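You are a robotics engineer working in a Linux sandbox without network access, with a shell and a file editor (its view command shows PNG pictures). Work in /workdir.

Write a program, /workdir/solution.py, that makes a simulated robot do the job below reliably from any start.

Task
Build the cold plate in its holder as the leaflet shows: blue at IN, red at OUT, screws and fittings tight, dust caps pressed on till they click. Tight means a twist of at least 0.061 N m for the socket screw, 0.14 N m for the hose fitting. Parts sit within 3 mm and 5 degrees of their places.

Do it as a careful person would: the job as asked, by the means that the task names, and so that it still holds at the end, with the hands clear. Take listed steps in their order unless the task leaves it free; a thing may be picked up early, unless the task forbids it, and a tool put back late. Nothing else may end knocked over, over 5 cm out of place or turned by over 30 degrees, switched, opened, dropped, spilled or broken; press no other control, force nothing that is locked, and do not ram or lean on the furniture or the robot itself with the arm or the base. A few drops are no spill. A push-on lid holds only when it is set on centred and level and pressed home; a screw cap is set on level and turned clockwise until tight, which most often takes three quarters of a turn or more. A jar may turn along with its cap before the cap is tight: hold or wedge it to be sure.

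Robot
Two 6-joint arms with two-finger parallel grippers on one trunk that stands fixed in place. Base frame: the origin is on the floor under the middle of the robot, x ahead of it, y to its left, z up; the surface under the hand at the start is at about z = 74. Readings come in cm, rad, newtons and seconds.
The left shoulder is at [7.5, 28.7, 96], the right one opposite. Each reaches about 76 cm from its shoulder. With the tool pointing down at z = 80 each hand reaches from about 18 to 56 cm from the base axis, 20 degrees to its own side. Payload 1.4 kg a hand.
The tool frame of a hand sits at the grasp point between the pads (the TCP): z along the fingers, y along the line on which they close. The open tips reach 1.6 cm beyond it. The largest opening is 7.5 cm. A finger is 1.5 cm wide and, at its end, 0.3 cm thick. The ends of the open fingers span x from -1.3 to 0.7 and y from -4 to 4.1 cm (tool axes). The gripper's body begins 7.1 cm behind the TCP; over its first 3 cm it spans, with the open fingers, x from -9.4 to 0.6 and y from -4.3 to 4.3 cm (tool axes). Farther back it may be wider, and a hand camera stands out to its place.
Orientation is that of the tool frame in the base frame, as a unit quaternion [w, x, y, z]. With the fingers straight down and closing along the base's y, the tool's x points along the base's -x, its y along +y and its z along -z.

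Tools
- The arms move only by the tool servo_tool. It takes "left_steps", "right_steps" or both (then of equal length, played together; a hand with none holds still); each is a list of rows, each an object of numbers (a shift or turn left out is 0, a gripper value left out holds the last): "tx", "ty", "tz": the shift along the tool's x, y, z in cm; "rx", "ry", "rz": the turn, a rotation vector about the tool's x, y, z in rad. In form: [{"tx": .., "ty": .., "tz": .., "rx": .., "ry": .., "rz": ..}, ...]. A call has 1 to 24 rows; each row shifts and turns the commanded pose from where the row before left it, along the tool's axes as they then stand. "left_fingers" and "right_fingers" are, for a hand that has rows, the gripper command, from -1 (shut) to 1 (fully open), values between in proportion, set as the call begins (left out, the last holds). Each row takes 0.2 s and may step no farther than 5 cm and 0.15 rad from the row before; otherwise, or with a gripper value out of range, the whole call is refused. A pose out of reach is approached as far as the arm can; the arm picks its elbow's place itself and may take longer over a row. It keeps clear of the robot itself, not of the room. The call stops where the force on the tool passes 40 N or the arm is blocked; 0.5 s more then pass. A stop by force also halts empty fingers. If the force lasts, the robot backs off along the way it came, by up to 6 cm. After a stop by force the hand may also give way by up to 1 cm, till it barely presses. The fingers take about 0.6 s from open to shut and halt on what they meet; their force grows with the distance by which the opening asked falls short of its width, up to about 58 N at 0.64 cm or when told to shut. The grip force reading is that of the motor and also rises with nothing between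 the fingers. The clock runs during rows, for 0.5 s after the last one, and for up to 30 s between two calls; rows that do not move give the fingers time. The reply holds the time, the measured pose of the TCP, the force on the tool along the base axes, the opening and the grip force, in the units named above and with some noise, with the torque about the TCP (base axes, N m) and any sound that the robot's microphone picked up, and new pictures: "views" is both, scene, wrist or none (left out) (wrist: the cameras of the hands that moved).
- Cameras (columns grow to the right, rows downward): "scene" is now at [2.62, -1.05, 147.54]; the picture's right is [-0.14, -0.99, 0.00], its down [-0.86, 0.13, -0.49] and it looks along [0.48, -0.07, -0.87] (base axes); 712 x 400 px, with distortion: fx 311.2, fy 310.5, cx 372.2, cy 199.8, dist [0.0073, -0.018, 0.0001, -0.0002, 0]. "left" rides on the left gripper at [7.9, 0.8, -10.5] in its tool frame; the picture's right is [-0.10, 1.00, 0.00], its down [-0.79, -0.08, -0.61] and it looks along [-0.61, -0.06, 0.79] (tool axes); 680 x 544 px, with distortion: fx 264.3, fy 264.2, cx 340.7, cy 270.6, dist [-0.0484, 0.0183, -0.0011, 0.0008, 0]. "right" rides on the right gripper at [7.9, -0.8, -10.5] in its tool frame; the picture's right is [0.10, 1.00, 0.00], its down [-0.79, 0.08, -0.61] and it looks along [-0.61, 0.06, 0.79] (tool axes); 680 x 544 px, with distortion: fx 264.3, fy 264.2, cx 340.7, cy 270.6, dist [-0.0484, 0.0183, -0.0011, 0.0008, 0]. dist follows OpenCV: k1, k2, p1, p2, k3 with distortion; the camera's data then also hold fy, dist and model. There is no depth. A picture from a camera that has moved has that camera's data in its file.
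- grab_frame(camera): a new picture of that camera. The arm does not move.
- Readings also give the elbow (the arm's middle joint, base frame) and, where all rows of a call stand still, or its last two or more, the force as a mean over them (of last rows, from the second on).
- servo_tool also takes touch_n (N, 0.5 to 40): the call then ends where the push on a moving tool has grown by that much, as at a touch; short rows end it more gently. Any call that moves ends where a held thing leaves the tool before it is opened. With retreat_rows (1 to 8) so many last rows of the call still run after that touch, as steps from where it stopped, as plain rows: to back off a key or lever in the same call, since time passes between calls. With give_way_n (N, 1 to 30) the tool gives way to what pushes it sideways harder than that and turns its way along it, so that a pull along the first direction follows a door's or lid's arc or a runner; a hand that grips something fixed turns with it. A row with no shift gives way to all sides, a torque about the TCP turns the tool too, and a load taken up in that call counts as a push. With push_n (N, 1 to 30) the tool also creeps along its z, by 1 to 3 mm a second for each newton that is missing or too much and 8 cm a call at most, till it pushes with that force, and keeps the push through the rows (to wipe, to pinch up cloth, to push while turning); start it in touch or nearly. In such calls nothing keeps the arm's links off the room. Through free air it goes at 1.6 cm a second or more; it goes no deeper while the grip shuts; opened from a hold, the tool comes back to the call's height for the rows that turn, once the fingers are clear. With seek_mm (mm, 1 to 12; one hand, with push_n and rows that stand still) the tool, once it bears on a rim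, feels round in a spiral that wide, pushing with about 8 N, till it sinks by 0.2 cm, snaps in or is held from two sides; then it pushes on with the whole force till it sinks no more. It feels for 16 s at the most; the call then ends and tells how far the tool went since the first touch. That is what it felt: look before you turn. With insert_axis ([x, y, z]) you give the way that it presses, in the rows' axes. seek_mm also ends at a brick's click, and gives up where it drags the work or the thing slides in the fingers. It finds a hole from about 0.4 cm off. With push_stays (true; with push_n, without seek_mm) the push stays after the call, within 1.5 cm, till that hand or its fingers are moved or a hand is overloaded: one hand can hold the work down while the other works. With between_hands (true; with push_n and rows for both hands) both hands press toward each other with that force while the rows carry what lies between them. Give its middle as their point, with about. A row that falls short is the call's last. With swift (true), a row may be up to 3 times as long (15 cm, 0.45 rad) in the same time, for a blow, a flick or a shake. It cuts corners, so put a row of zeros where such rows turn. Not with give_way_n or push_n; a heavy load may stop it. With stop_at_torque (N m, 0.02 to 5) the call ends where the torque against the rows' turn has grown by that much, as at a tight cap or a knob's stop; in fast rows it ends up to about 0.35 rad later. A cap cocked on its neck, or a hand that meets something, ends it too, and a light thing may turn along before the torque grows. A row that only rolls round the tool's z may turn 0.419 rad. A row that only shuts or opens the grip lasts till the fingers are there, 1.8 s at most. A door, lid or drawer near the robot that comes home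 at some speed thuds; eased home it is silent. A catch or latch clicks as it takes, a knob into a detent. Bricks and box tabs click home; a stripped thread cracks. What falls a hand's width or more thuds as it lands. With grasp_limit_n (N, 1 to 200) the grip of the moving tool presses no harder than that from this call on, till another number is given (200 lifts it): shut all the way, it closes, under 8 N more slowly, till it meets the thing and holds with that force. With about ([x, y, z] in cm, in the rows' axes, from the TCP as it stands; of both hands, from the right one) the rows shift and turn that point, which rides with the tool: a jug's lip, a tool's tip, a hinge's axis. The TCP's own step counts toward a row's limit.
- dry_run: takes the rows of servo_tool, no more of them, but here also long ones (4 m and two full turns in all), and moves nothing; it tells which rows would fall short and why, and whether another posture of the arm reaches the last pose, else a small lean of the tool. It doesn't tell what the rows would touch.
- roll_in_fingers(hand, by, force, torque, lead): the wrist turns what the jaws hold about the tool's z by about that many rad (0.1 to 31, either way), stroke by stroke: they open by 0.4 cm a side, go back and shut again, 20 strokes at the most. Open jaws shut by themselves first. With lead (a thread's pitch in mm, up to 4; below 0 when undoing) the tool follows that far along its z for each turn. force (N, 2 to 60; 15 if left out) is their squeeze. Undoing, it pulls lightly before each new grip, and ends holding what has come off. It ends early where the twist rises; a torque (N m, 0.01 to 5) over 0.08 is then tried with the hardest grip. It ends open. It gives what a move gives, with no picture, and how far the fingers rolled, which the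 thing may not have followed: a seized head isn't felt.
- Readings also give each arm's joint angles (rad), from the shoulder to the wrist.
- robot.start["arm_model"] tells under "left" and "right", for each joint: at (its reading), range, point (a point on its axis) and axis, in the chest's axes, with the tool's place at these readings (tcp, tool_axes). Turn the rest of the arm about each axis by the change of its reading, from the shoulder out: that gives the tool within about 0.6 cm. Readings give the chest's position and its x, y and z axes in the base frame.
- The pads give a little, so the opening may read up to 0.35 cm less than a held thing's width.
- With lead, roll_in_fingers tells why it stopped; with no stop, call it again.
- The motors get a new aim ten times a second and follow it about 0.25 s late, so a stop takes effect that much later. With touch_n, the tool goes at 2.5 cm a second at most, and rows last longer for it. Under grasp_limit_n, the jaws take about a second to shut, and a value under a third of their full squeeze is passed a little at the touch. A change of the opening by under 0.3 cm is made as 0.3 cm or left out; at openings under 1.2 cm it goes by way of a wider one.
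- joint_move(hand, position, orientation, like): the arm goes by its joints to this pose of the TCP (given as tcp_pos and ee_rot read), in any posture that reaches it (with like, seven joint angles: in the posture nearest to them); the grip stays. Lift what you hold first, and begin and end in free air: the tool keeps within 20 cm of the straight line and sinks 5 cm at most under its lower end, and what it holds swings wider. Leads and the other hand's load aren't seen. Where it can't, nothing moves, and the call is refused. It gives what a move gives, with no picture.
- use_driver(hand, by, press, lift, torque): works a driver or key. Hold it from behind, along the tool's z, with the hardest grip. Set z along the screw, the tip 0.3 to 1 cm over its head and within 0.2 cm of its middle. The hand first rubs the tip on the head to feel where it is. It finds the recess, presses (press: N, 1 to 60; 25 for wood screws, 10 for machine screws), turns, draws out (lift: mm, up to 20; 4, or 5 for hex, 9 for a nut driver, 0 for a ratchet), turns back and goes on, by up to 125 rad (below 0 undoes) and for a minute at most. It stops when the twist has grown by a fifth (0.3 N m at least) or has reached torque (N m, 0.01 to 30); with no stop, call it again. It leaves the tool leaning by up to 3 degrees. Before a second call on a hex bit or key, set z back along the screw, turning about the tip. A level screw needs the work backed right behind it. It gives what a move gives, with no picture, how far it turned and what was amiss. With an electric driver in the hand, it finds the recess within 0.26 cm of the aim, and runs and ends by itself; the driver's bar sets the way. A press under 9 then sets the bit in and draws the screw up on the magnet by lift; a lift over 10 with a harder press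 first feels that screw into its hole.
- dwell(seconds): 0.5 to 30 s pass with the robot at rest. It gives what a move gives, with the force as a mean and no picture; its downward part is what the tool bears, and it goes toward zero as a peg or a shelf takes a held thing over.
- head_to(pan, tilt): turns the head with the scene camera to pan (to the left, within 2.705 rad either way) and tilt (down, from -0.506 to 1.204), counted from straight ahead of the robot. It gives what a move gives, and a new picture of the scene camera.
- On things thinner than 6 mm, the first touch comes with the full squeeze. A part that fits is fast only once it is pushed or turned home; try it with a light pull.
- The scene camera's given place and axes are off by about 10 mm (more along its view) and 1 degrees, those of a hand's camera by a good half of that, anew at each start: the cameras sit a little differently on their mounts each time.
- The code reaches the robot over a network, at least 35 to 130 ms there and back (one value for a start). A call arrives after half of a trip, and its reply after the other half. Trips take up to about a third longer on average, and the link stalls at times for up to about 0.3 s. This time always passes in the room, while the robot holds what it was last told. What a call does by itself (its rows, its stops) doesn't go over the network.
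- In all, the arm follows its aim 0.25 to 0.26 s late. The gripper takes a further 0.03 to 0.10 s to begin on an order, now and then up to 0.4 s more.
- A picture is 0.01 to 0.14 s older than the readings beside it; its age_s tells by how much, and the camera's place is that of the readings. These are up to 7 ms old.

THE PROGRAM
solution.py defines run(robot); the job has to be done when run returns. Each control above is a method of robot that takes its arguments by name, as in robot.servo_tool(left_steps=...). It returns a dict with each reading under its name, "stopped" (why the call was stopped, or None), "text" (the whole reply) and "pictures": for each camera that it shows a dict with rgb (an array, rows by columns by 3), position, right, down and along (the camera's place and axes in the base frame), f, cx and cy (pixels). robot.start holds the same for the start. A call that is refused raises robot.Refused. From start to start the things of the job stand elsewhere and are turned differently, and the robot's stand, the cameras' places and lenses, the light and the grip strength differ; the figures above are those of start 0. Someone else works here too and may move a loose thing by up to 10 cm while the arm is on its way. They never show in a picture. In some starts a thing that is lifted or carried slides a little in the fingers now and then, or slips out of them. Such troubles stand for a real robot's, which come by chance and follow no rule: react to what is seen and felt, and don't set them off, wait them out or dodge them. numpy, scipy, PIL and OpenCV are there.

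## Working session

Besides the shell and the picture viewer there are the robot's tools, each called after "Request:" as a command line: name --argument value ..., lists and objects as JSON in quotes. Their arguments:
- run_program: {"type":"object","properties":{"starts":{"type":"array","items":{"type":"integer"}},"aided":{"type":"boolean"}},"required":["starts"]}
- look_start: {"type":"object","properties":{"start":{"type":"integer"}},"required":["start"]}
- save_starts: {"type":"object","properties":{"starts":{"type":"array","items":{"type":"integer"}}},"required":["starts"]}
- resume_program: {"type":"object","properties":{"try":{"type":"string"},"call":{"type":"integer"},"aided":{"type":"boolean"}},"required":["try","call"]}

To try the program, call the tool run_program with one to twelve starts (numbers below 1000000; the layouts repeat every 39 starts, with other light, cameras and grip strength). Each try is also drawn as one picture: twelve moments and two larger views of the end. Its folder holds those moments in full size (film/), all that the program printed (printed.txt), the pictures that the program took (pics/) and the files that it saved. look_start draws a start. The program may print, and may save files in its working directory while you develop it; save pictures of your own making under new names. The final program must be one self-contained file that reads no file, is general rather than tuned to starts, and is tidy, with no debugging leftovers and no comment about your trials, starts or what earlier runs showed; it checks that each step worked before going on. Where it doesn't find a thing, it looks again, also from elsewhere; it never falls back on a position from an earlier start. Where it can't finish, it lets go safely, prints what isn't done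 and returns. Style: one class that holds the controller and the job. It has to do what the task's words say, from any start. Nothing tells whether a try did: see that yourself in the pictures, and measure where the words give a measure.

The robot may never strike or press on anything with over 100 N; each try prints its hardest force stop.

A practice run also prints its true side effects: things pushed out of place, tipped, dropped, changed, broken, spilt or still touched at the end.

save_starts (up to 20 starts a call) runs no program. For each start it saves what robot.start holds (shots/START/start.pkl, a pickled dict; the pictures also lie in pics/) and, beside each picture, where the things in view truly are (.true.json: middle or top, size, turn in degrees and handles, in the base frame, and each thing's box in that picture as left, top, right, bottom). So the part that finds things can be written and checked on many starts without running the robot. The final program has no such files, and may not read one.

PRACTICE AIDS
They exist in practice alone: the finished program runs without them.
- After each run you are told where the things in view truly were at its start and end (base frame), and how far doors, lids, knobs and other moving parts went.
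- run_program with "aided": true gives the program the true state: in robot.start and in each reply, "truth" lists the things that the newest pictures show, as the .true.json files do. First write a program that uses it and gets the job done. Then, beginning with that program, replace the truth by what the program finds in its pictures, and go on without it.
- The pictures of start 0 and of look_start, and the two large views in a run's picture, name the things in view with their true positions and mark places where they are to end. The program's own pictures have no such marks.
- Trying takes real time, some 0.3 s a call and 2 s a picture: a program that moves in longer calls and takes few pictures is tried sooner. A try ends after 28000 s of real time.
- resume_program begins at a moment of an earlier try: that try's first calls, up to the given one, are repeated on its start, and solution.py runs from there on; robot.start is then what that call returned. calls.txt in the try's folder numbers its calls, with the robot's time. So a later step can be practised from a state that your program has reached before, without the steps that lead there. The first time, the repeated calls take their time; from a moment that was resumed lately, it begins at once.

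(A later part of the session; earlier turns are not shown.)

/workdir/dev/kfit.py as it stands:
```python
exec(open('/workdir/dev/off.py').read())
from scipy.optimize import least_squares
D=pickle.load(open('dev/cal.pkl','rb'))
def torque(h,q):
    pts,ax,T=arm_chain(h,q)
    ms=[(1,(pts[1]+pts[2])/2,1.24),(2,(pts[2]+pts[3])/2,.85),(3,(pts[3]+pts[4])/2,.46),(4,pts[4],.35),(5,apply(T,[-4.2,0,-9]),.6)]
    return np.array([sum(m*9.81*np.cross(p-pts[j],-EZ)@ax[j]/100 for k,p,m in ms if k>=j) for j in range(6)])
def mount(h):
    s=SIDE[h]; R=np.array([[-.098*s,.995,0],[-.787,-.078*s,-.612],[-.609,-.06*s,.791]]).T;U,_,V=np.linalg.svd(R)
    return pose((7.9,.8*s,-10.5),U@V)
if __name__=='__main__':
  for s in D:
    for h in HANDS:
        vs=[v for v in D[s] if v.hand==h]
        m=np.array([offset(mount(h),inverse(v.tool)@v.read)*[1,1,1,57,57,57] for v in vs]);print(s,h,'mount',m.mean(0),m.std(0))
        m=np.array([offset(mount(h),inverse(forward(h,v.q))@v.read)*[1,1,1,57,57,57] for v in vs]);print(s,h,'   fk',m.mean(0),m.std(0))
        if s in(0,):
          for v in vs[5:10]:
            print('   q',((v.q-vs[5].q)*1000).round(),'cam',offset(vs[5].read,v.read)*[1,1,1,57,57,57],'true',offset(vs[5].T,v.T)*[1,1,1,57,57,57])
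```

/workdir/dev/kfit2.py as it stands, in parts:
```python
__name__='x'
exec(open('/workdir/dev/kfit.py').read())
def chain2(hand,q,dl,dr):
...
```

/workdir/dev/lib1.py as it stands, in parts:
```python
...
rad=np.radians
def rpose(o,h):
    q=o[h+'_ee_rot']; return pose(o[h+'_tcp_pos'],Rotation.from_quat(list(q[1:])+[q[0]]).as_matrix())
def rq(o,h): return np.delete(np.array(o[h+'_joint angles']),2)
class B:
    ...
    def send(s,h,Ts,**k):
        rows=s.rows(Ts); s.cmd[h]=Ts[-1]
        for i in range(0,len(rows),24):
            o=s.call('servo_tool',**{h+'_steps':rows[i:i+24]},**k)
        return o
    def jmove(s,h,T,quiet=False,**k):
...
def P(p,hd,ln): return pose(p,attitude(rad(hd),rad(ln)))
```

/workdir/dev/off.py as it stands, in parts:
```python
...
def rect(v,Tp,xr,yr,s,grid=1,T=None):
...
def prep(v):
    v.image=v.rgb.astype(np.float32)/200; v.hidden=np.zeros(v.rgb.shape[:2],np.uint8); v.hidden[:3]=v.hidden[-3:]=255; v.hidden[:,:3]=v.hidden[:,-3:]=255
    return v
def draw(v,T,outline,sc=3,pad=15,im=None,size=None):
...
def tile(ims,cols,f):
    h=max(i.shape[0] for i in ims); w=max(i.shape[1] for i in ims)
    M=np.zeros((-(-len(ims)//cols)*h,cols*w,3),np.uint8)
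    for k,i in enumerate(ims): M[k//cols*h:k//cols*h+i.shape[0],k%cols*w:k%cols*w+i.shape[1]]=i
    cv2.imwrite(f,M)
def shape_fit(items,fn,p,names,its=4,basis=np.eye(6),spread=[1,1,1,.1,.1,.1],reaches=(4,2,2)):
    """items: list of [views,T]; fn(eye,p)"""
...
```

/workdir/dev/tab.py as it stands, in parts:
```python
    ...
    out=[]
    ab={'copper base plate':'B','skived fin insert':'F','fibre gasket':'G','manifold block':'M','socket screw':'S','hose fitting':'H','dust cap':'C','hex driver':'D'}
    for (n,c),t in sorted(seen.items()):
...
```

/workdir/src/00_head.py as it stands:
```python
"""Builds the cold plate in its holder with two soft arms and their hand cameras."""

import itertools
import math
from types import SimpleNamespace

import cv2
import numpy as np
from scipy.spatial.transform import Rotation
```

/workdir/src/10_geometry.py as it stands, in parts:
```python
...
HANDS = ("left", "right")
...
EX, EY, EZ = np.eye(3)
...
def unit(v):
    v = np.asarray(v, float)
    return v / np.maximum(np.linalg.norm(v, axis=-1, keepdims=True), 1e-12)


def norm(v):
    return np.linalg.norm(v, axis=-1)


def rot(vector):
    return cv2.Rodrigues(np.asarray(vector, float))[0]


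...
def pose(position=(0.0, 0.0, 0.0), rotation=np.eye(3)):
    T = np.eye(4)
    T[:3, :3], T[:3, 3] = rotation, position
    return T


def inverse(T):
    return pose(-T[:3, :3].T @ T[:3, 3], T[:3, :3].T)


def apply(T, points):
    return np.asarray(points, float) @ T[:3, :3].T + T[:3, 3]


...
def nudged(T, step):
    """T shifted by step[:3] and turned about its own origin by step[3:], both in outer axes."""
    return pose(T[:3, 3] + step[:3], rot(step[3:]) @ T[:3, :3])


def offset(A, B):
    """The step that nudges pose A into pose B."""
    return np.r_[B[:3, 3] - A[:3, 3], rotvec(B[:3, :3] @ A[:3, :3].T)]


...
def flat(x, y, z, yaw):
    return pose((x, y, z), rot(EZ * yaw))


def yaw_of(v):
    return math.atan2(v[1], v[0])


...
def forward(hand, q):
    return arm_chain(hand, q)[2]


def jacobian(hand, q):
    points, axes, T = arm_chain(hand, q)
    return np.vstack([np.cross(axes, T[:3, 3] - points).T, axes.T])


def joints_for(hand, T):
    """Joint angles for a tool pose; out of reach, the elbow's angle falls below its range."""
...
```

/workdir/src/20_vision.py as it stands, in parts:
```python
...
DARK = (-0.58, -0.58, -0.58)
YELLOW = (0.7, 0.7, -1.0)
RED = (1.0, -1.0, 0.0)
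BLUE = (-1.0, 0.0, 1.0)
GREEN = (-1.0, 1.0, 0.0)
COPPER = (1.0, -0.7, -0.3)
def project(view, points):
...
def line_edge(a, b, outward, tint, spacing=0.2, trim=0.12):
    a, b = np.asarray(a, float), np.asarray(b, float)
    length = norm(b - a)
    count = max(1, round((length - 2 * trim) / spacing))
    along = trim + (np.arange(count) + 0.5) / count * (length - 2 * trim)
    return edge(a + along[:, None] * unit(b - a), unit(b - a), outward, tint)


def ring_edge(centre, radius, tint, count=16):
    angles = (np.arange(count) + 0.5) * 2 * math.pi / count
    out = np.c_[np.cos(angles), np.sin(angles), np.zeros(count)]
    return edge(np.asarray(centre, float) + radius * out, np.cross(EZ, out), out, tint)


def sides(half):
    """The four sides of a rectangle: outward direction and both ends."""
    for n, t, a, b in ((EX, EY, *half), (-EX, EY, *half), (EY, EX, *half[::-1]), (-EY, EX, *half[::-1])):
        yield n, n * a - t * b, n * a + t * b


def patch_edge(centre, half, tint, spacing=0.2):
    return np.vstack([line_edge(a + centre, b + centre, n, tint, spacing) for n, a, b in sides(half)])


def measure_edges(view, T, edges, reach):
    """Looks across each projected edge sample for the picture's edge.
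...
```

```bash
cd /workdir && cat > dev/kfit3.py <<'E'
__name__='x'
src=open('/workdir/dev/kfit2.py').read(); exec(src[:src.index('G=dict')])
from scipy.optimize import minimize
names=[];sets=[]
for s in D:
  for h in HANDS:
    vs=[v for v in D[s] if v.hand==h]
    for v in vs:
        v.qq=(joints_for(h,v.tool)+v.q)/2;v.qq+=np.linalg.pinv(jacobian(h,v.qq)[:3])@(v.tool-forward(h,v.qq))[:3,3]
        v.tau=torque(h,v.q);v.e=(joints_for(h,v.cmd)-v.qq)
    def err(v,x):
        T=chain2(h,v.qq+x[:6],x[6:24].reshape(6,3),x[24:42].reshape(6,3))@nudged(mount(h),x[42:48])
        rel=inverse(v.T)@v.H; rel[:3,3]*=1+x[54]
        return offset(T@rel,nudged(v.H,x[48:54]))
    sel=[*range(6),*range(42,51)];E_=np.eye(55)[:,sel]
    x0=E_@least_squares(lambda x:np.r_[np.concatenate([err(v,E_@x)*[5,5,5,200,200,200] for v in vs]),x/([.03]*6+[.3]*3+[.01]*3+[.1]*3)],np.zeros(len(sel)),max_nfev=5).x
    Js=[];ys=[];Cs=[]
    for v in vs:
        e=err(v,x0);J=np.array([(err(v,x0+1e-5*d)-e)/1e-5 for d in np.eye(55)]).T;Jq=J[:,:6]
        blocks=dict(off=Jq,base=J[:,6:9],link=J[:,9:24],btilt=J[:,24:27],tw=J[:,27:42],mp=J[:,42:45],mr=J[:,45:48],Hxy=J[:,48:50],Hz=J[:,50:51],Hr=J[:,51:54],scale=J[:,54:],
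          flexA=(Jq*v.tau)[:,:3],flexB=(Jq*v.tau)[:,3:],lash=Jq*np.tanh(v.tau/.03),dir0=(Jq*np.tanh(v.e/.003))[:,:1],dirn=(Jq*np.tanh(v.e/.003))[:,1:],e=Jq*v.e,gain=Jq*(v.qq-[0,0,1.57,0,1.57,0]))
        for k in (1,2,3,4,6): blocks[f'sin{k}']=np.hstack([Jq*np.sin(k*v.qq),Jq*np.cos(k*v.qq)])
        names=list(blocks);grp=np.concatenate([[i]*b.shape[1] for i,b in enumerate(blocks.values())])
        Js.append(np.hstack(list(blocks.values())));ys.append(J@x0-e);Cs.append((np.linalg.inv(v.info),Jq))
    sets.append((np.array(Js),np.array(ys),np.array([c[0] for c in Cs]),np.array([c[1] for c in Cs]),vs))
def nll(l,show=False):
    sg=np.exp(l);tot=0
    for J,y,C,Jq,vs in sets:
        N=C*sg[-1]**2+(Jq*sg[-7:-1]**2)@Jq.transpose(0,2,1);Lc=np.linalg.cholesky(N);Li=np.linalg.inv(Lc)
        A=(Li@J).reshape(-1,J.shape[2])*sg[grp];b=(Li@y[...,None]).ravel()
        M=A.T@A+np.eye(A.shape[1]);x=np.linalg.solve(M,A.T@b)
        tot+=.5*(b@b-b@A@x)+.5*np.linalg.slogdet(M)[1]+np.log(np.einsum('nii->ni',Lc)).sum()
        if show:
            x=x*sg[grp];print('res',((y-J@x)*[10,10,10,57,57,57]).std(0).round(2),*[(k,(x[grp==names.index(k)]*m).round(1).tolist()) for k,m in (('Hxy',10),('Hz',10),('mp',10),('off',1e3),('flexA',1e3),('flexB',1e3),('dir0',1e3))])
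    return tot
l0=np.log([.1 if n in('base','link','mp','Hxy','Hz','e') else .005 for n in names]+[.001]*6+[.5])
r=minimize(nll,l0,method='L-BFGS-B',bounds=[(-11,1)]*len(l0),options=dict(maxiter=40))
print(r.fun,dict(zip(names+[f'n{i}' for i in range(6)]+['pix'],np.exp(r.x).round(4).tolist())));nll(r.x,1)
E
time OMP_NUM_THREADS=1 python3 dev/kfit3.py
```

```text
-6223.710015497804 {'off': 0.0221, 'base': 0.6698, 'link': 0.0788, 'btilt': 0.0615, 'tw': 0.0009, 'mp': 0.5564, 'mr': 0.0066, 'Hxy': 0.6206, 'Hz': 0.0997, 'Hr': 0.0613, 'scale': 0.0297, 'flexA': 0.0001, 'flexB': 0.0057, 'lash': 0.0011, 'dir0': 0.0024, 'dirn': 0.0005, 'e': 0.0195, 'gain': 0.0025, 'sin1': 0.0005, 'sin2': 0.0002, 'sin3': 0.0002, 'sin4': 0.0005, 'sin6': 0.0002, 'n0': 0.0029, 'n1': 0.0005, 'n2': 0.0004, 'n3': 0.001, 'n4': 0.0001, 'n5': 0.0001, 'pix': 2.0906}
res [0.43 0.53 0.39 0.1  0.11 0.07] ('Hxy', [1.9, -0.5]) ('Hz', [-0.0]) ('mp', [0.8, -10.4, -4.5]) ('off', [1.1, 4.8, 12.7, -23.6, -15.3, -13.5]) ('flexA', [0.0, 0.0, 0.0]) ('flexB', [4.7, 2.1, -0.0]) ('dir0', [-2.8])
res [0.72 1.41 0.74 0.35 0.32 0.25] ('Hxy', [-6.2, 8.6]) ('Hz', [0.0]) ('mp', [4.8, -3.0, -2.5]) ('off', [9.9, -3.0, 6.9, 15.2, -29.7, -17.1]) ('flexA', [0.0, -0.0, -0.0]) ('flexB', [3.8, 0.1, 0.0]) ('dir0', [-1.9])
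res [0.45 0.5  0.26 0.1  0.24 0.07] ('Hxy', [4.9, -1.0]) ('Hz', [-0.1]) ('mp', [-2.6, 1.4, 6.7]) ('off', [1.7, -5.3, -3.0, -38.2, 7.4, -14.8]) ('flexA', [0.0, 0.0, -0.0]) ('flexB', [5.5, 2.1, -0.0]) ('dir0', [-1.8])
res [0.68 0.7  0.31 0.11 0.13 0.11] ('Hxy', [2.2, 0.8]) ('Hz', [-0.0]) ('mp', [2.8, -1.2, -3.5]) ('off', [2.8, -2.0, 1.3, -24.7, 26.9, -15.8]) ('flexA', [0.0, 0.0, 0.0]) ('flexB', [3.6, 4.2, -0.0]) ('dir0', [-2.1])
res [0.48 0.62 0.49 0.1  0.16 0.07] ('Hxy', [3.6, -1.1]) ('Hz', [-0.1]) ('mp', [-12.3, -2.1, 9.8]) ('off', [-0.3, 19.3, -4.0, -23.1, 6.3, -18.4]) ('flexA', [0.0, 0.0, 0.0]) ('flexB', [1.5, 0.7, 0.0]) ('dir0', [-2.6])
res [3.54 2.43 1.51 0.14 0.54 0.16] ('Hxy', [-1.9, 2.3]) ('Hz', [0.1]) ('mp', [-0.2, -0.6, 5.4]) ('off', [0.9, 4.6, -3.2, 36.7, -24.8, 25.5]) ('flexA', [0.0, 0.0, 0.0]) ('flexB', [3.2, 5.4, 0.0]) ('dir0', [-1.0])
res [0.42 0.59 0.32 0.13 0.17 0.08] ('Hxy', [-2.3, 1.1]) ('Hz', [0.0]) ('mp', [1.3, 1.2, -3.0]) ('off', [-1.6, 9.7, -4.1, 55.0, -37.3, -11.6]) ('flexA', [0.0, 0.0, -0.0]) ('flexB', [5.4, 3.8, -0.0]) ('dir0', [-2.8])
res [2.33 5.1  2.05 0.09 1.97 0.4 ] ('Hxy', [-1.8, -0.9]) ('Hz', [0.0]) ('mp', [7.6, -3.4, -11.2]) ('off', [-10.6, -0.0, 2.2, 42.6, -41.4, 12.2]) ('flexA', [0.0, 0.0, -0.0]) ('flexB', [7.0, 4.9, 0.0]) ('dir0', [-3.2])
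real	0m14.439s
user	0m13.777s
sys	0m0.652s
```

```bash
cd /workdir && sed -i 's/if v.hand==h\]/if v.hand==h and v.score>.88 and v.count>200]/; s/Hr=J\[:,51:54\],//; s/(.flexA.,1e3),/("scale",1e3),("btilt",1e3),("base",10),/' dev/kfit3.py && OMP_NUM_THREADS=1 python3 dev/kfit3.py; cat > /tmp/t.py <<'E'
exec(open('/workdir/dev/off.py').read())
D=pickle.load(open('dev/cal.pkl','rb'))
E=np.vstack([patch_edge((0,0,.66),(5.095,8),YELLOW,.3),patch_edge((-4.195,2.337,.8),(.6,1.364),BLUE),patch_edge((-4.195,-2.337,.8),(.6,1.364),RED)]+[ring_edge((i*4.39,j*7.303,.98),.122,DARK,8) for i in (1,-1) for j in (1,-1)])
import copy
for s in D:
  for h in HANDS:
    A=0;b=0
    for v in D[s]:
        if v.hand!=h or v.score<.88: continue
        v.image=v.rgb.astype(np.float32)/200;r,sh,c,seen=measure_edges(v,v.H,E,2); del v.image
        Pw=apply(v.H,E[seen,:3]);uv=project(v,Pw);t=unit(project(v,Pw+.01*E[seen,3:6])-uv);n=t[:,::-1]*(1,-1);n*=np.sign((n*(project(v,Pw+.01*unit(r[:,:3]))-uv)).sum(1))[:,None]
        x=(uv-v.c)/v.f
        J=np.c_[r,(n*x).sum(1),n,(n*x).sum(1)*(x**2).sum(1)];w=1/(1+(sh/.4)**2)**2
        M=J.T@(J*w[:,None]);g=J.T@(w*sh);K=M[6:,:6]@np.linalg.inv(M[:6,:6]);A=A+M[6:,6:]-K@M[:6,6:];b=b+g[6:]-K@g[:6]
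    print(s,h,np.linalg.solve(A,b),.2*np.sqrt(np.diag(np.linalg.inv(A))))
E
python3 /tmp/t.py
```

```text
0 left [-0.68  -0.46  -0.103 -0.638] [0.194 0.084 0.306 0.101]
0 right [ 0.025 -0.062  0.462  0.027] [0.18  0.067 0.244 0.082]
2 left [-0.208  0.114  1.085 -0.448] [0.187 0.085 0.254 0.113]
2 right [-0.323 -0.403 -0.199 -0.195] [0.166 0.07  0.298 0.072]
5 left [-0.926 -0.505 -1.736 -0.331] [0.195 0.1   0.463 0.091]
5 right [ 0.154 -0.673  0.485 -0.195] [0.31  0.114 0.68  0.111]
8 left [-0.025 -0.246  0.897 -0.293] [0.206 0.101 0.326 0.107]
8 right [-0.392 -0.344 -0.269 -0.589] [0.223 0.131 0.526 0.139]Traceback (most recent call last):
  File "/workdir/dev/kfit3.py", line 16, in <module>
    x0=E_@least_squares(lambda x:np.r_[np.concatenate([err(v,E_@x)*[5,5,5,200,200,200] for v in vs]),x/([.03]*6+[.3]*3+[.01]*3+[.1]*3)],np.zeros(len(sel)),max_nfev=5).x
          ~~~~~~~~~~~~~^^^^^^^^^^^^^^^^^^^^^^^^^^^^^^^^^^^^^^^^^^^^^^^^^^^^^^^^^^^^^^^^^^^^^^^^^^^^^^^^^^^^^^^^^^^^^^^^^^^^^^^^^^^^^^^^^^^^^^^^^^^^^^^^^^^^^^^^^^^^^^^
    return func(*args, **kwargs)
    vector_fun = VectorFunction(
        fun_wrapped,
    ...<6 lines>...
        workers=workers
    )
    self._update_fun()
    ~~~~~~~~~~~~~~~~^^
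    self.f = self.fun_wrapped(xp_copy(self.x))
             ~~~~~~~~~~~~~~~~^^^^^^^^^^^^^^^^^
    return np.atleast_1d(self.fun(x))
                         ~~~~~~~~^^^
    return self.f(x, *self.args, **self.kwargs)
           ~~~~~~^^^^^^^^^^^^^^^^^^^^^^^^^^^^^^
  File "/workdir/dev/kfit3.py", line 16, in <lambda>
    x0=E_@least_squares(lambda x:np.r_[np.concatenate([err(v,E_@x)*[5,5,5,200,200,200] for v in vs]),x/([.03]*6+[.3]*3+[.01]*3+[.1]*3)],np.zeros(len(sel)),max_nfev=5).x
                                       ~~~~~~~~~~~~~~^^^^^^^^^^^^^^^^^^^^^^^^^^^^^^^^^^^^^^^^^^^^^^^
ValueError: need at least one array to concatenate
```

```bash
cd /workdir && python3 - <<'E'
exec(open('/workdir/dev/off.py').read())
D=pickle.load(open('dev/cal.pkl','rb'))
for s in D:
    for h in HANDS: print(s,h,np.percentile([v.count for v in D[s] if v.hand==h],[0,20,50]),np.percentile([v.score for v in D[s] if v.hand==h],[0,10,20,50,100]))
E
sed -i 's/v.score>.88 and v.count>200/v.score>.8 and v.count>150/' dev/kfit3.py && OMP_NUM_THREADS=1 python3 dev/kfit3.py 2>&1 | tail -9
```

```text
0 left [127.  150.  169.5] [0.822 0.926 0.939 0.975 0.989]
0 right [119.  139.2 163. ] [0.648 0.935 0.947 0.972 0.989]
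2 left [114.  151.4 162.5] [0.858 0.949 0.961 0.98  0.991]
2 right [123.  155.6 164. ] [0.917 0.927 0.933 0.952 0.985]
5 left [108.  145.8 164. ] [0.886 0.902 0.932 0.949 0.984]
5 right [114.  162.6 170. ] [0.608 0.908 0.924 0.941 0.983]
8 left [128.  146.  161.5] [0.836 0.901 0.909 0.929 0.978]
8 right [128.  153.4 170. ] [0.408 0.903 0.913 0.937 0.982]
-5776.669222426194 {'off': 0.0209, 'base': 0.2044, 'link': 0.0731, 'btilt': 0.0108, 'tw': 0.0014, 'mp': 0.5758, 'mr': 0.0063, 'Hxy': 0.654, 'Hz': 0.1988, 'scale': 0.0312, 'flexA': 0.0004, 'flexB': 0.0084, 'lash': 0.001, 'dir0': 0.0025, 'dirn': 0.0007, 'e': 0.0069, 'gain': 0.0006, 'sin1': 0.0005, 'sin2': 0.0006, 'sin3': 0.0003, 'sin4': 0.0002, 'sin6': 0.0002, 'n0': 0.0014, 'n1': 0.0008, 'n2': 0.0001, 'n3': 0.0011, 'n4': 0.0005, 'n5': 0.0002, 'pix': 0.8092}
res [0.38 0.48 0.38 0.08 0.1  0.07] ('Hxy', [7.4, 1.7]) ('Hz', [1.1]) ('mp', [1.0, -10.6, -4.5]) ('off', [-5.8, 5.4, 10.1, -22.5, -16.0, -13.6]) ('scale', [28.6]) ('btilt', [9.2, -24.5, 1.5]) ('base', [-0.7, -0.2, -1.2]) ('flexB', [5.2, 8.2, -0.1]) ('dir0', [-3.0])
res [0.61 0.64 0.43 0.1  0.19 0.08] ('Hxy', [2.3, -0.1]) ('Hz', [2.1]) ('mp', [4.6, -3.3, -1.7]) ('off', [-8.2, 3.8, 0.1, 15.5, -31.3, -17.1]) ('scale', [28.8]) ('btilt', [-7.7, -14.1, -2.2]) ('base', [-0.2, 0.0, -2.3]) ('flexB', [3.5, 3.6, 0.0]) ('dir0', [-2.4])
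res [0.47 0.47 0.26 0.08 0.17 0.06] ('Hxy', [15.4, 1.1]) ('Hz', [0.8]) ('mp', [-2.4, 1.3, 7.5]) ('off', [3.1, -7.4, -3.7, -39.4, 5.6, -12.7]) ('scale', [28.9]) ('btilt', [6.6, -7.5, -0.8]) ('base', [-1.5, -0.1, -0.9]) ('flexB', [8.8, 4.3, 0.0]) ('dir0', [-2.2])
res [0.62 0.69 0.3  0.07 0.09 0.1 ] ('Hxy', [11.5, -4.0]) ('Hz', [0.4]) ('mp', [3.1, -1.4, -3.0]) ('off', [4.2, -5.4, 2.3, -27.2, 27.0, -15.5]) ('scale', [29.0]) ('btilt', [-10.0, -10.5, 1.1]) ('base', [-1.1, 0.4, -0.4]) ('flexB', [4.9, 12.9, -0.1]) ('dir0', [-2.0])
res [0.45 0.58 0.57 0.08 0.14 0.07] ('Hxy', [10.4, 2.1]) ('Hz', [0.4]) ('mp', [-12.2, -2.1, 9.6]) ('off', [1.2, 14.1, -4.7, -20.8, 3.9, -18.5]) ('scale', [29.5]) ('btilt', [4.4, -16.4, -0.3]) ('base', [-1.0, -0.2, -0.4]) ('flexB', [3.1, 0.2, -0.0]) ('dir0', [-2.6])
res [0.69 0.85 0.51 0.08 0.12 0.12] ('Hxy', [-2.0, 1.8]) ('Hz', [-0.5]) ('mp', [-0.2, -0.9, 7.7]) ('off', [-4.5, 5.7, -7.5, 37.7, -25.8, 26.4]) ('scale', [32.8]) ('btilt', [-7.5, -2.8, -1.2]) ('base', [0.2, -0.2, 0.5]) ('flexB', [8.0, 10.8, 0.0]) ('dir0', [-1.9])
res [0.41 0.44 0.37 0.09 0.14 0.08] ('Hxy', [-5.7, -1.2]) ('Hz', [0.9]) ('mp', [1.7, 1.4, -3.1]) ('off', [-6.9, 9.3, -3.6, 56.0, -39.3, -10.8]) ('scale', [34.2]) ('btilt', [10.8, -11.8, 1.9]) ('base', [0.6, 0.1, -1.0]) ('flexB', [5.3, 10.0, -0.0]) ('dir0', [-2.7])
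res [0.55 0.65 0.35 0.08 0.09 0.09] ('Hxy', [-4.2, 2.7]) ('Hz', [1.9]) ('mp', [7.9, -3.3, -11.5]) ('off', [-11.2, 4.2, -3.2, 50.6, -37.2, 4.3]) ('scale', [33.5]) ('btilt', [-6.0, -9.7, -3.0]) ('base', [0.4, -0.3, -2.0]) ('flexB', [3.6, 11.3, 0.0]) ('dir0', [-2.6])
```

```bash
cd /workdir
python3 - <<'E'
exec(open('/workdir/dev/off.py').read())
D=pickle.load(open('dev/cal.pkl','rb'))
for s in D:
    for v in D[s]:
        c=v.H[:3,3]+[0,0,.8]; v.T[:3,3]=c+(v.T[:3,3]-c)*1.0275
pickle.dump(D,open('dev/cal.pkl','wb'))
E
python3 - <<'E'
s=open('/workdir/dev/kfit3.py').read()
s=s.replace("scale=J[:,54:],","").replace('("scale",1e3),','').replace("for c in Cs]),vs))","for c in Cs]),vs));vs[0].x0=x0")
s=s.replace("x=x*sg[grp];","x=x*sg[grp];MO.append((vs[0].hand,nudged(mount(vs[0].hand),np.r_[x[grp==names.index('mp')],x[grp==names.index('mr')]])));")
open('/workdir/dev/kfit3.py','w').write("MO=[]\n"+s+"\npickle.dump(MO,open('dev/mounts.pkl','wb'))\n")
E
OMP_NUM_THREADS=1 python3 dev/kfit3.py | cut -c1-420 | head -3
cat > /tmp/t.py <<'E'
exec(open('/workdir/dev/off.py').read())
D=pickle.load(open('dev/cal.pkl','rb'));MO=pickle.load(open('dev/mounts.pkl','rb'));F=[]
for i,(s,h) in enumerate(itertools.product(D,HANDS)):
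    vs=[v for v in D[s] if v.hand==h]; v=vs[0]
    v.rgb=np.mean([w.rgb for w in vs],0).astype(np.uint8); v.T=MO[i][1]; v.w=7.5;F.append(v)
pickle.dump(F,open('dev/fing.pkl','wb'))
ims=[]
for v in (F[0],F[3]):
    v.rgb=(255*(v.rgb/255.)**.6).astype(np.uint8)
    ims.append(np.hstack([rect(v,pose((0,3.75,0),np.array([EX,EZ,-EY]).T),(2,-6),(-6,2.5),50),rect(v,pose((0,-3.75,0),np.array([EX,EZ,-EY]).T),(2,-6),(-6,2.5),50),rect(v,pose((.62,0,0),np.array([EY,EZ,EX]).T),(-8,8),(-6,2.5),50)]))
tile(ims,1,'/tmp/a.png')
E
python3 /tmp/t.py
```

```text
-5792.152530781897 {'off': 0.021, 'base': 0.3058, 'link': 0.0925, 'btilt': 0.0108, 'tw': 0.0014, 'mp': 0.575, 'mr': 0.0062, 'Hxy': 0.6233, 'Hz': 0.1938, 'flexA': 0.0002, 'flexB': 0.0088, 'lash': 0.0011, 'dir0': 0.0025, 'dirn': 0.0007, 'e': 0.0074, 'gain': 0.0005, 'sin1': 0.0004, 'sin2': 0.0006, 'sin3': 0.0003, 'sin4': 0.0002, 'sin6': 0.0002, 'n0': 0.0014, 'n1': 0.0008, 'n2': 0.0001, 'n3': 0.0011, 'n4': 0.0005, 'n5': 
res [0.38 0.48 0.38 0.08 0.1  0.07] ('Hxy', [6.2, 1.8]) ('Hz', [0.8]) ('mp', [0.9, -10.6, -4.4]) ('off', [-5.8, 9.5, 8.9, -22.4, -15.9, -13.8]) ('btilt', [9.0, -24.4, 1.5]) ('base', [-1.5, -0.4, -2.0]) ('flexB', [4.8, 8.6, -0.1]) ('dir0', [-3.0])
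res [0.61 0.64 0.43 0.1  0.19 0.08] ('Hxy', [1.7, -0.3]) ('Hz', [1.6]) ('mp', [4.5, -3.3, -1.7]) ('off', [-8.2, 6.0, -0.6, 16.1, -31.1, -17.1]) ('btilt', [-7.7, -14.1, -2.1]) ('base', [-0.4, 0.1, -3.9]) ('flexB', [3.2, 3.8, 0.0]) ('dir0', [-2.4])
```

View /tmp/a.png

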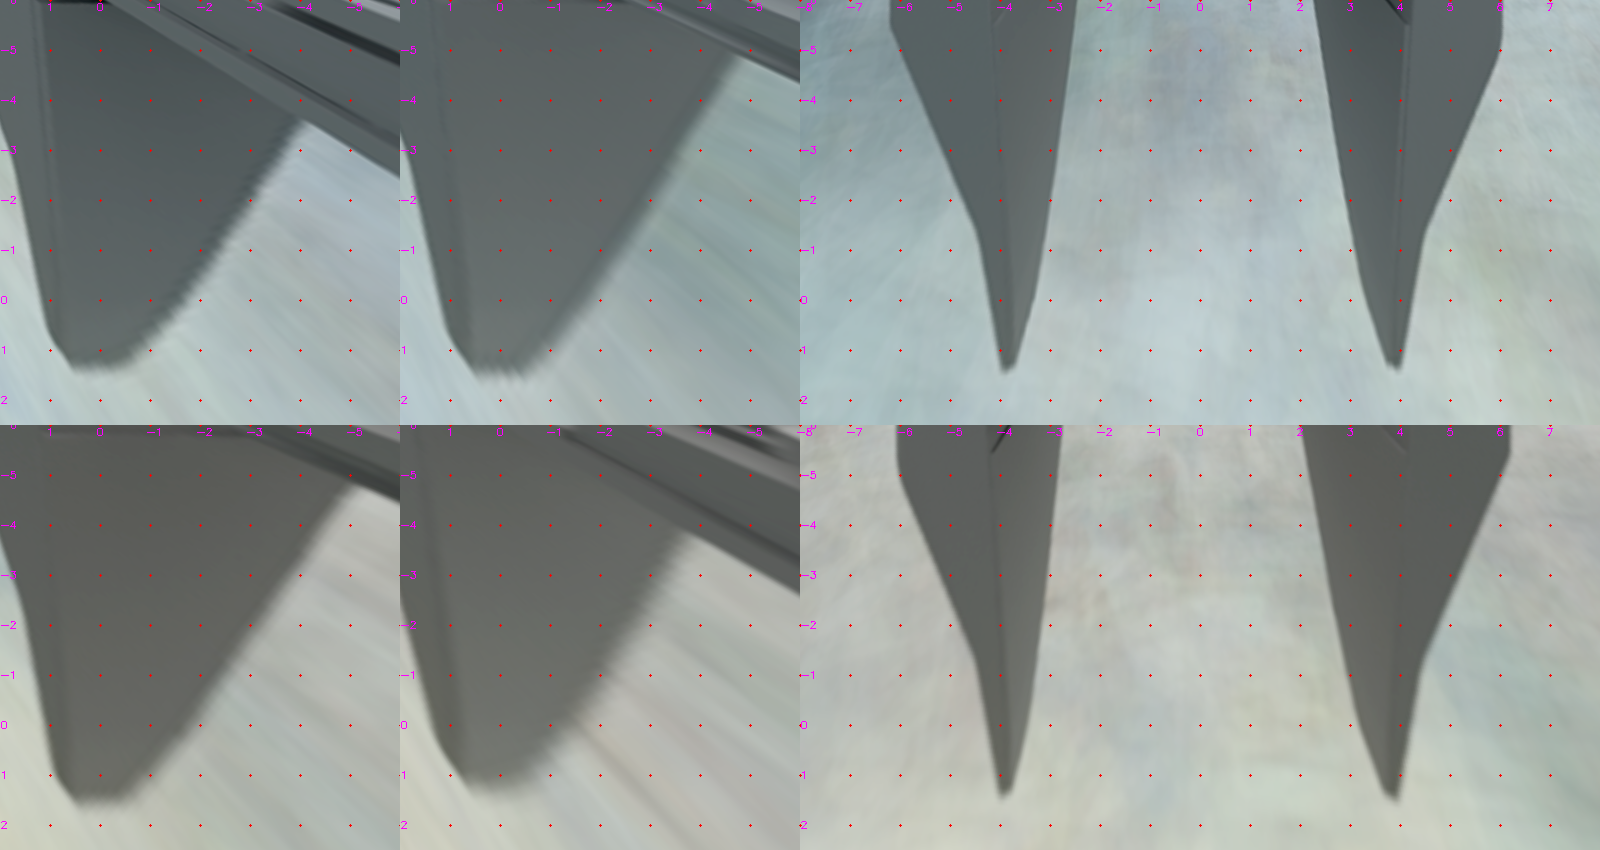

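```bash
cd /workdir && cat > /tmp/t.py <<'E'
exec(open('/workdir/dev/off.py').read())
F=[prep(v) for v in pickle.load(open('dev/fing.pkl','rb'))]
def fing(eye,p):
    out=[]
    for s in (1,-1):
        o=np.array([(.62,p[0],1.3),(.62,p[1],-1.2),(.62,p[2],-1.6),(.62,p[3],-4.8)]);i=np.array([(p[8],p[4],1.3),(p[9],p[5],0),(p[10],p[6],-1.5),(p[11],p[7],-3.2)])
        o=(o+[0,3.75,0])*[1,s,1];i=(i+[0,3.75,0])*[1,s,1]
        out+=[line_edge(o[0],o[1],s*EY,DARK,.13),line_edge(o[2],o[3],s*EY,DARK,.13)]+[line_edge(a,b,-s*EY,DARK,.17) for a,b in zip(i,i[1:])]
        out.append(line_edge((.55,s*3.85,p[12]),(.55,s*3.95,p[12]),EZ,DARK,.03,0))
    return np.vstack(out)
p=[.3,.74,.85,2.2,0,.07,.15,.25,-.65,-1.7,-2.9,-4.6,1.45]
for k in range(6):
    items=[[[v],np.eye(4)] for v in F]
    p=shape_fit(items,fing,p,'o0 o1 o2 o3 i0 i1 i2 i3 x0 x1 x2 x3 tip',1,spread=[.08]*3+[.004]*3)
print(np.array([offset(np.eye(4),it[1])*[10,10,10,57,57,57] for it in items]).round(1))
ims=[draw(it[0][0],it[1],lambda e:fing(e,p),size=(800,330)) for it in items[4:6]]
D=pickle.load(open('dev/cal.pkl','rb'))
def best(name,z,hw,sc,k=0):
    c=[]
    for s in D:
        for v in D[s]:
            for t in v.truth:
                if t['name']==name and v.score>.9 and v.count>150:
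                    T=flat(*t['centre'][:2],74+z,rad(t['yaw']));uv=project(v,apply(T,[[i*hw[0],j*hw[1],0] for i in(1,-1) for j in (1,-1)]))
                    if uv.min()>0 and uv[:,0].max()<680 and uv[:,1].max()<240: d=v.T[:3,3]-T[:3,3];c.append((norm(d)/unit(d)[2],v,T))
    _,v,T=sorted(c,key=lambda x:x[0])[k]
    return rect(v,T,(-hw[0]-.6,hw[0]+.6),(hw[1]+.5,-hw[1]-.5),sc,1)
ims+=[best('copper base plate',.8,(5.6,2.8),60),best('fibre gasket',1.9,(5.6,2.8),60),best('manifold block',1.6,(5.6,2.8),60),best('copper base plate',.8,(5.6,2.8),60,4)]
tile(ims,2,'/tmp/a.png')
E
python3 /tmp/t.py
```

```text
o0=0.298 o1=0.739 o2=0.866 o3=2.197 i0=0.050 i1=0.024 i2=0.081 i3=0.229 x0=-0.608 x1=-1.677 x2=-2.949 x3=-4.630 tip=1.414 score [0.75 0.84] res 0.113
o0=0.292 o1=0.732 o2=0.859 o3=2.193 i0=0.029 i1=0.017 i2=0.103 i3=0.222 x0=-0.573 x1=-1.687 x2=-3.020 x3=-4.644 tip=1.424 score [0.98 0.99] res 0.051
o0=0.289 o1=0.730 o2=0.859 o3=2.194 i0=0.021 i1=0.018 i2=0.102 i3=0.222 x0=-0.549 x1=-1.702 x2=-3.042 x3=-4.657 tip=1.431 score [0.98 0.99] res 0.047
o0=0.288 o1=0.728 o2=0.860 o3=2.195 i0=0.015 i1=0.016 i2=0.102 i3=0.220 x0=-0.538 x1=-1.711 x2=-3.057 x3=-4.663 tip=1.439 score [0.98 0.99] res 0.044
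o0=0.286 o1=0.727 o2=0.860 o3=2.196 i0=0.011 i1=0.014 i2=0.101 i3=0.219 x0=-0.534 x1=-1.715 x2=-3.063 x3=-4.671 tip=1.446 score [0.98 0.99] res 0.044
o0=0.285 o1=0.726 o2=0.861 o3=2.197 i0=0.008 i1=0.012 i2=0.099 i3=0.218 x0=-0.534 x1=-1.719 x2=-3.068 x3=-4.677 tip=1.452 score [0.98 0.99] res 0.044
[[-0.4  0.1  1.1  0.   0.   0.1]
 [-0.4 -0.1  0.8 -0.  -0.   0.1]
 [-0.2  0.3  1.4 -0.1  0.   0.2]
 [-0.3 -0.3  1.1  0.1 -0.1 -0.1]
 [-1.4 -0.1 -0.5  0.   0.1 -0.2]
 [-0.6  0.5  2.3  0.1  0.   0.1]
 [-0.7 -0.   0.1  0.1 -0.  -0.1]
 [-0.3  0.8  1.6 -0.   0.  -0. ]]
```

View /tmp/a.png

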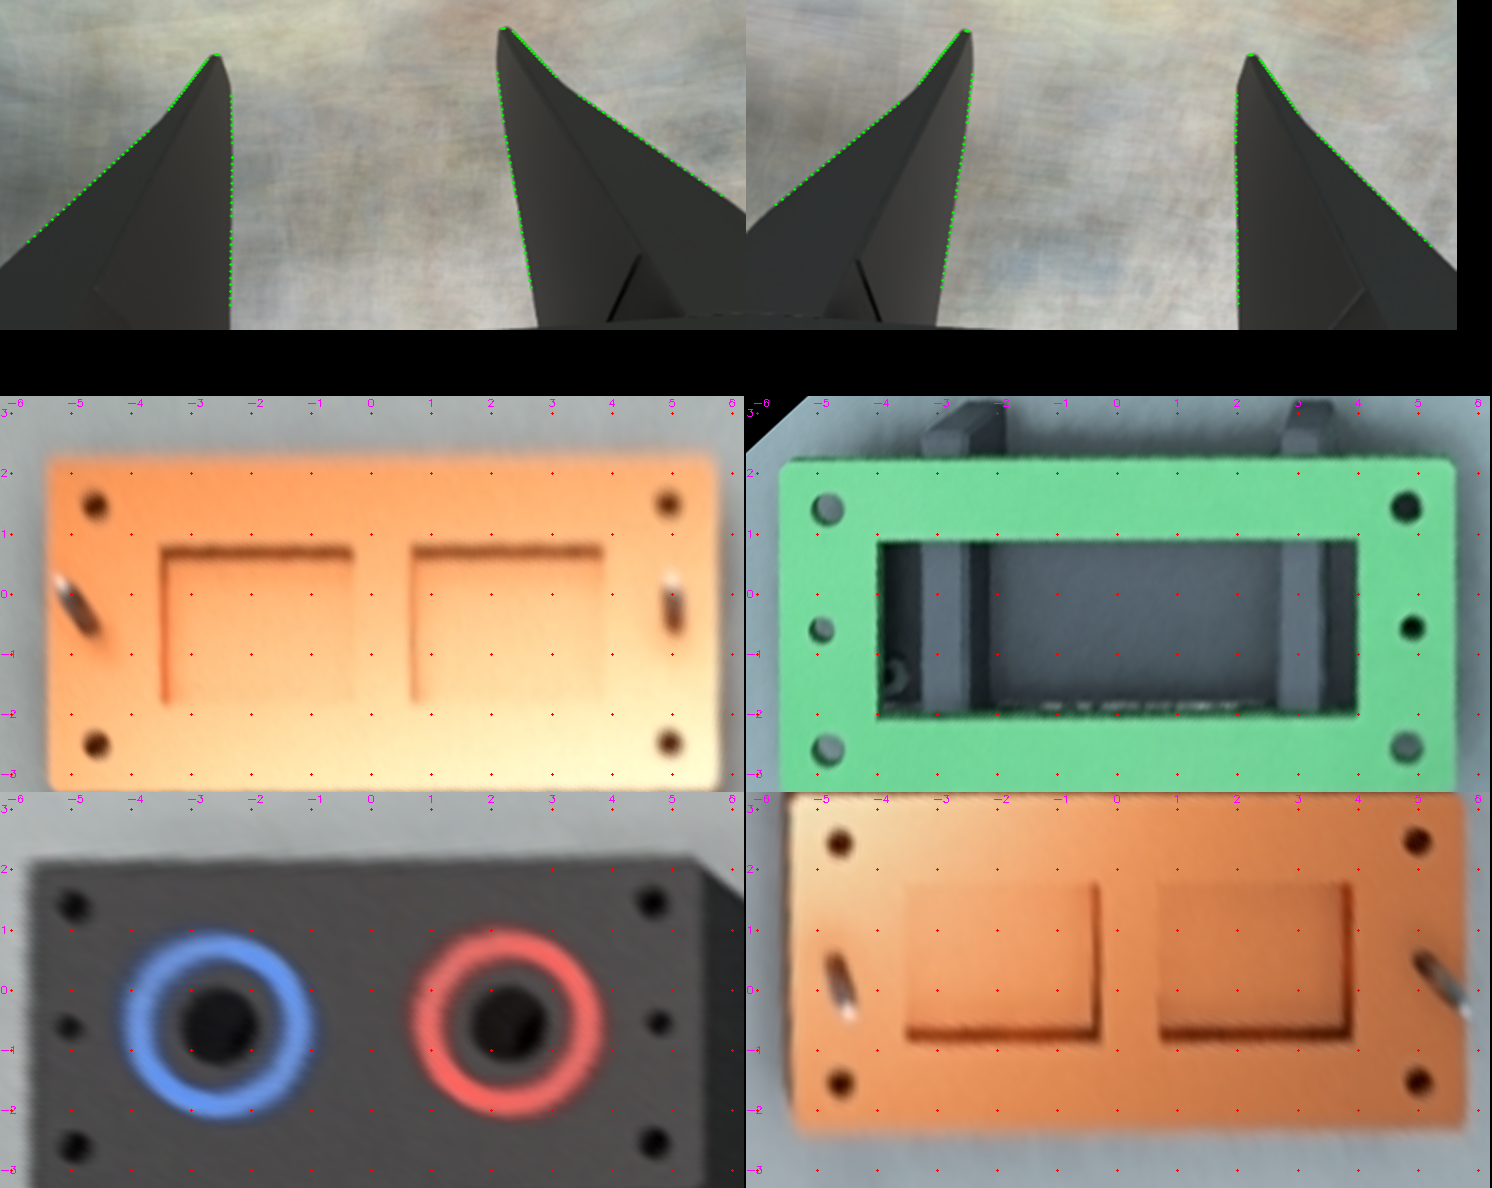

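```bash
cd /workdir
cat >> src/20_vision.py <<'E'
def turned_outline(profile, eye, spacing=0.1):
    """Visible edges of a body of revolution about z; a profile row is z0, r0, z1, r1, colour direction."""
    bearing, distance = yaw_of(eye), max(math.hypot(eye[0], eye[1]), 1e-6)
    edges = []
    for k, (z0, r0, z1, r1, tint) in enumerate(profile):
        grazing = (r0 + (r1 - r0) * (eye[2] - z0) / (z1 - z0)) / distance
        for sign in (1, -1) if abs(grazing) < 0.95 else ():
            out = rot(EZ * (bearing + sign * math.acos(grazing)))[:, 0]
            edges.append(line_edge(r0 * out + z0 * EZ, r1 * out + z1 * EZ, out, tint, spacing, 0.04))
        for z, r, end in ((z0, r0, -1), (z1, r1, 1)):
            if 0 <= k + end < len(profile) and profile[k + end][2 - end] > r - 0.1:
                continue
            rim = ring_edge(z * EZ, r, tint, 24)
            wall_shows = rim[:, 6:8] @ eye[:2] / distance > grazing
            edges.append(rim[wall_shows != (end * (eye[2] - z) > 0)])
    edges = np.vstack(edges)
    path = edges[:, None, :3] + unit(eye - edges[:, None, :3]) * np.arange(0.1, 3, 0.1)[:, None]
    heights = np.ravel([(row[0] + 0.01, row[2] - 0.01) for row in profile])
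    radii = np.interp(path[..., 2], heights, np.ravel([(row[1], row[3]) for row in profile]), 0, 0)
    return edges[np.all(norm(path[..., :2]) > radii - 0.02, 1)]


E
cat > /tmp/t.py <<'E'
__name__='x'
exec(open('/workdir/dev/kfit.py').read())
for s in D:
    for v in D[s]: v.T[0,3]+=.5
def items(name,z):
    out=[]
    for s in D:
        ts={tuple(t['centre']):t for v in D[s] for t in v.truth if t['name']==name}
        for t in ts.values():
            T=flat(*t['centre'][:2],74+z,rad(t['yaw']));vs=[]
            for v in D[s]:
                uv=project(v,T[:3,3])
                if v.score>.9 and v.count>150 and uv.min()>20 and uv[0]<660 and uv[1]<230 and norm(v.T[:3,3]-T[:3,3])<30: v.image=v.rgb.astype(np.float32)/200;vs.append(v)
            if len(vs)>5: out.append([vs[::len(vs)//15+1],T,t])
    return out
def holes(z,x,y,r,t): return [ring_edge((i*x,j*y,z),r,t,10) for i in(1,-1) for j in((1,-1) if y else (1,))]
def base(e,p): return np.vstack([patch_edge((0,0,0),p[:2],COPPER,.3)]+holes(0,p[2],p[3],p[4],DARK)+[line_edge(a+i*p[5]*EX,b+i*p[5]*EX,n,DARK) for i in(1,-1) for n,a,b in sides(p[6:8]) if (a+i*p[5]*EX-e)@n>.3*e[2]]+[line_edge(a+i*p[5]*EX-p[8]*EZ,b+i*p[5]*EX-p[8]*EZ,-n,DARK) for i in(1,-1) for n,a,b in sides(p[6:8]) if (a+i*p[5]*EX-e)@n>.6*e[2]])
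def gask(e,p): return np.vstack([patch_edge((0,0,0),p[:2],GREEN,.3)]+holes(0,p[2],p[3],p[4],RED)+holes(0,p[5],0,p[6],RED)+[patch_edge((0,0,0),p[7:9],RED,.3)])
def mani(e,p): return np.vstack([line_edge(a-p[11]*EZ*((e-a)@n>0),b-p[11]*EZ*((e-a)@n>0),n,DARK,.3) for n,a,b in sides(p[:2])]+holes(0,p[2],p[3],p[4],DARK)+holes(0,p[5],0,p[6],DARK)+[ring_edge((i*p[7],0,0),r,k*np.array(t),32) for i,t in((1,RED),(-1,BLUE)) for r,k in((p[8],1),(p[9],-1))]+holes(0,p[7],0,p[10],DARK))
def fin(e,p): return patch_edge((0,0,0),p[:2],COPPER) if 0 else np.vstack([line_edge(a-p[2]*EZ*((e-a)@n>0),b-p[2]*EZ*((e-a)@n>0),n,COPPER) for n,a,b in sides(p[:2])])
for name,z,fn,p,nm in (('copper base plate',.8,base,[5.6,2.8,4.8,2,.25,2.1,1.63,1.33,.25],'a b hx hy hr px pa pb depth'),('fibre gasket',1.9,gask,[5.6,2.8,4.8,2,.27,4.9,.21,4,1.45],'a b hx hy hr px pr wa wb'),('manifold block',1.6,mani,[5.6,2.8,4.8,2,.27,4.9,.21,2.4,1.55,1.2,.65,1.6],'a b hx hy hr px pr port ro ri r h'),('skived fin insert',1.3,fin,[1.6,1.3,1.3],'a b h')):
    it=items(name,z);shape_fit(it,fn,p,nm,4,reaches=(6,3,2));print('    ',[np.round(i[1][:3,3]-[*i[2]['centre'][:2],74],2).tolist() for i in it])
for s in (0,5):
  for h in HANDS:
    vs=[v for v in D[s] if v.hand==h];c=np.array([joints_for(h,v.cmd) for v in vs]);e=(c-[v.q for v in vs])[1:]*1000;d=np.diff(c,axis=0);tau=np.array([torque(h,v.q) for v in vs])[1:]
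    o=''
    for j in range(6):
        k=np.abs(d[:,j])>.07;sg=np.sign(d[k,j]);A=np.c_[sg,sg*np.abs(tau[k,j]),sg*0+1,tau[k,j]];x=np.linalg.solve(A.T@A+.01*np.eye(4),A.T@e[k,j]);o+=f' {x.round(1).tolist()}~{(e[k,j]-A@x).std():.1f}'
    print(s,h,o)
print(np.abs(tau).mean(0),np.abs(tau).max(0))
E
python3 /tmp/t.py
```

```text
a=5.637 b=2.859 hx=4.825 hy=2.030 hr=0.212 px=2.104 pa=1.650 pb=1.344 depth=0.279 score [0.84 0.87] res 0.143
     [[0.05, 0.06, 0.73], [0.02, 0.11, 0.71]]
a=5.621 b=2.828 hx=4.771 hy=1.997 hr=0.243 px=4.867 pr=0.193 wa=3.911 wb=1.456 score [0.84 0.84] res 0.259
     [[-0.03, -0.02, 1.91]]Traceback (most recent call last):
  File "/tmp/t.py", line 22, in <module>
    it=items(name,z);shape_fit(it,fn,p,nm,4,reaches=(6,3,2));print('    ',[np.round(i[1][:3,3]-[*i[2]['centre'][:2],74],2).tolist() for i in it])
                     ~~~~~~~~~^^^^^^^^^^^^^^^^^^^^^^^^^^^^^^
  File "<string>", line 61, in shape_fit
    return _quantile_unchecked(
        a, q, axis, out, overwrite_input, method, keepdims, weights)
    return _ureduce(a,
                    func=_quantile_ureduce_func,
    ...<5 lines>...
                    overwrite_input=overwrite_input,
                    method=method)
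    r = func(a, **kwargs)
    result = _quantile(arr,
                       quantiles=q,
    ...<2 lines>...
                       out=out,
                       weights=wgt)
    slices_having_nans = np.isnan(arr[-1, ...])
                                  ~~~^^^^^^^^^
IndexError: index -1 is out of bounds for axis 0 with size 0
```

```bash
cd /workdir && sed -i 's/    it=items(name,z);shape_fit/    it=items(name,z)\n    if name[0]=="s":shape_fit/' /tmp/t.py && python3 /tmp/t.py
```

```text
a=1.606 b=1.301 h=1.140 score [0.77 0.81] res 0.253
     [[-0.02, 0.03, 1.25], [-0.07, 0.01, 1.23], [-0.11, -0.01, 1.25], [0.02, 0.02, 1.29], [-0.05, -0.03, 1.22]]
0 left  [3.9, 0.0, -0.2, 0.0]~1.8 [4.3, 1.1, -8.3, 0.5]~2.5 [4.8, 1.0, 7.3, -0.8]~4.1 [4.9, 2.2, -2.8, -2.7]~3.8 [5.4, 13.0, -2.2, -6.1]~2.0 [6.4, 0.1, -0.8, 0.3]~2.6
0 right  [3.8, 0.0, 1.3, 0.0]~1.7 [-1.7, 1.8, 2.3, -0.3]~4.0 [19.6, -2.4, 14.0, -3.4]~6.2 [6.2, 6.9, -0.1, 3.9]~4.8 [6.5, 17.4, 0.5, 0.2]~2.1 [6.5, -0.1, 1.0, 0.0]~3.1
5 left  [3.4, 0.0, -0.1, 0.0]~1.9 [12.2, 0.5, 10.2, -1.2]~3.6 [-0.3, 1.8, -22.4, 4.4]~8.4 [1.2, 13.0, 0.4, 3.5]~5.3 [7.5, -0.5, 1.1, -11.6]~2.6 [6.2, -0.1, -1.3, 0.2]~3.0
5 right  [2.9, 0.0, -0.3, 0.0]~2.6 [15.9, 0.2, 12.0, -1.6]~4.2 [-71.3, 16.5, 33.2, -6.4]~8.6 [5.6, 5.4, 2.7, -9.2]~5.3 [4.0, 23.4, 0.8, -4.7]~2.4 [8.0, 0.1, -0.9, -0.0]~3.5
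[ 0.    10.091  4.942  0.543  0.112  0.   ] [ 0.    11.822  5.196  0.903  0.33   0.   ]
```

```bash
cd /workdir
cat > dev/e1.py <<'E'
def fq(o,h):
    q=rq(o,h);J=jacobian(h,q);W=np.array([1e4]*3+[2e6]*3)
    return q+np.linalg.solve(J.T@(J*W[:,None])+3e6*np.eye(6),J.T@(W*offset(forward(h,q),rpose(o,h))))
def run(robot):
    b=B(robot); h='left'
    T=P([50,8,84.],-25,35); b.jmove(h,T); q0=joints_for(h,T); q=q0.copy()
    st=np.array([.7,2.4,1.5,1.5,1.2,1.2])*1e-3; out=[]
    for sg,n in ((1,28),(-1,34)):
        for i in range(n):
            q=q+sg*st;o=b.send(h,[b.cmd[h],forward(h,q)]);out.append(fq(o,h)-q0)
    out=np.array(out)*1000
    for j in range(6): print(j,' '.join(f'{x:.1f}' for x in out[:,j]),file=open('o.txt','a'))
    band=np.array([4,17,10,8,7,6.5])*1e-3; rng=np.random.default_rng(0)
    for amp,n,per in ((1.5,8,1),(2.5,8,1),(1.5,6,2)):
        r=[]
        for k in range(6):
            q=q0+rng.uniform(-1,1,6)*.006
            qs=[q+band*amp*(1-.6*i/n)*(-1)**i for i in range(n) for _ in range(per)]+[q]
            o=b.send(h,[b.cmd[h]]+[forward(h,x) for x in qs]);r.append(fq(o,h)-q)
        print(amp,n,per,(np.mean(r,0)*1000).round(1),(np.std(r,0)*1000).round(1),file=open('o.txt','a'))
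E
cat src/00_head.py src/10_geometry.py dev/lib1.py dev/e1.py > solution.py
```

```text
(no output)
```

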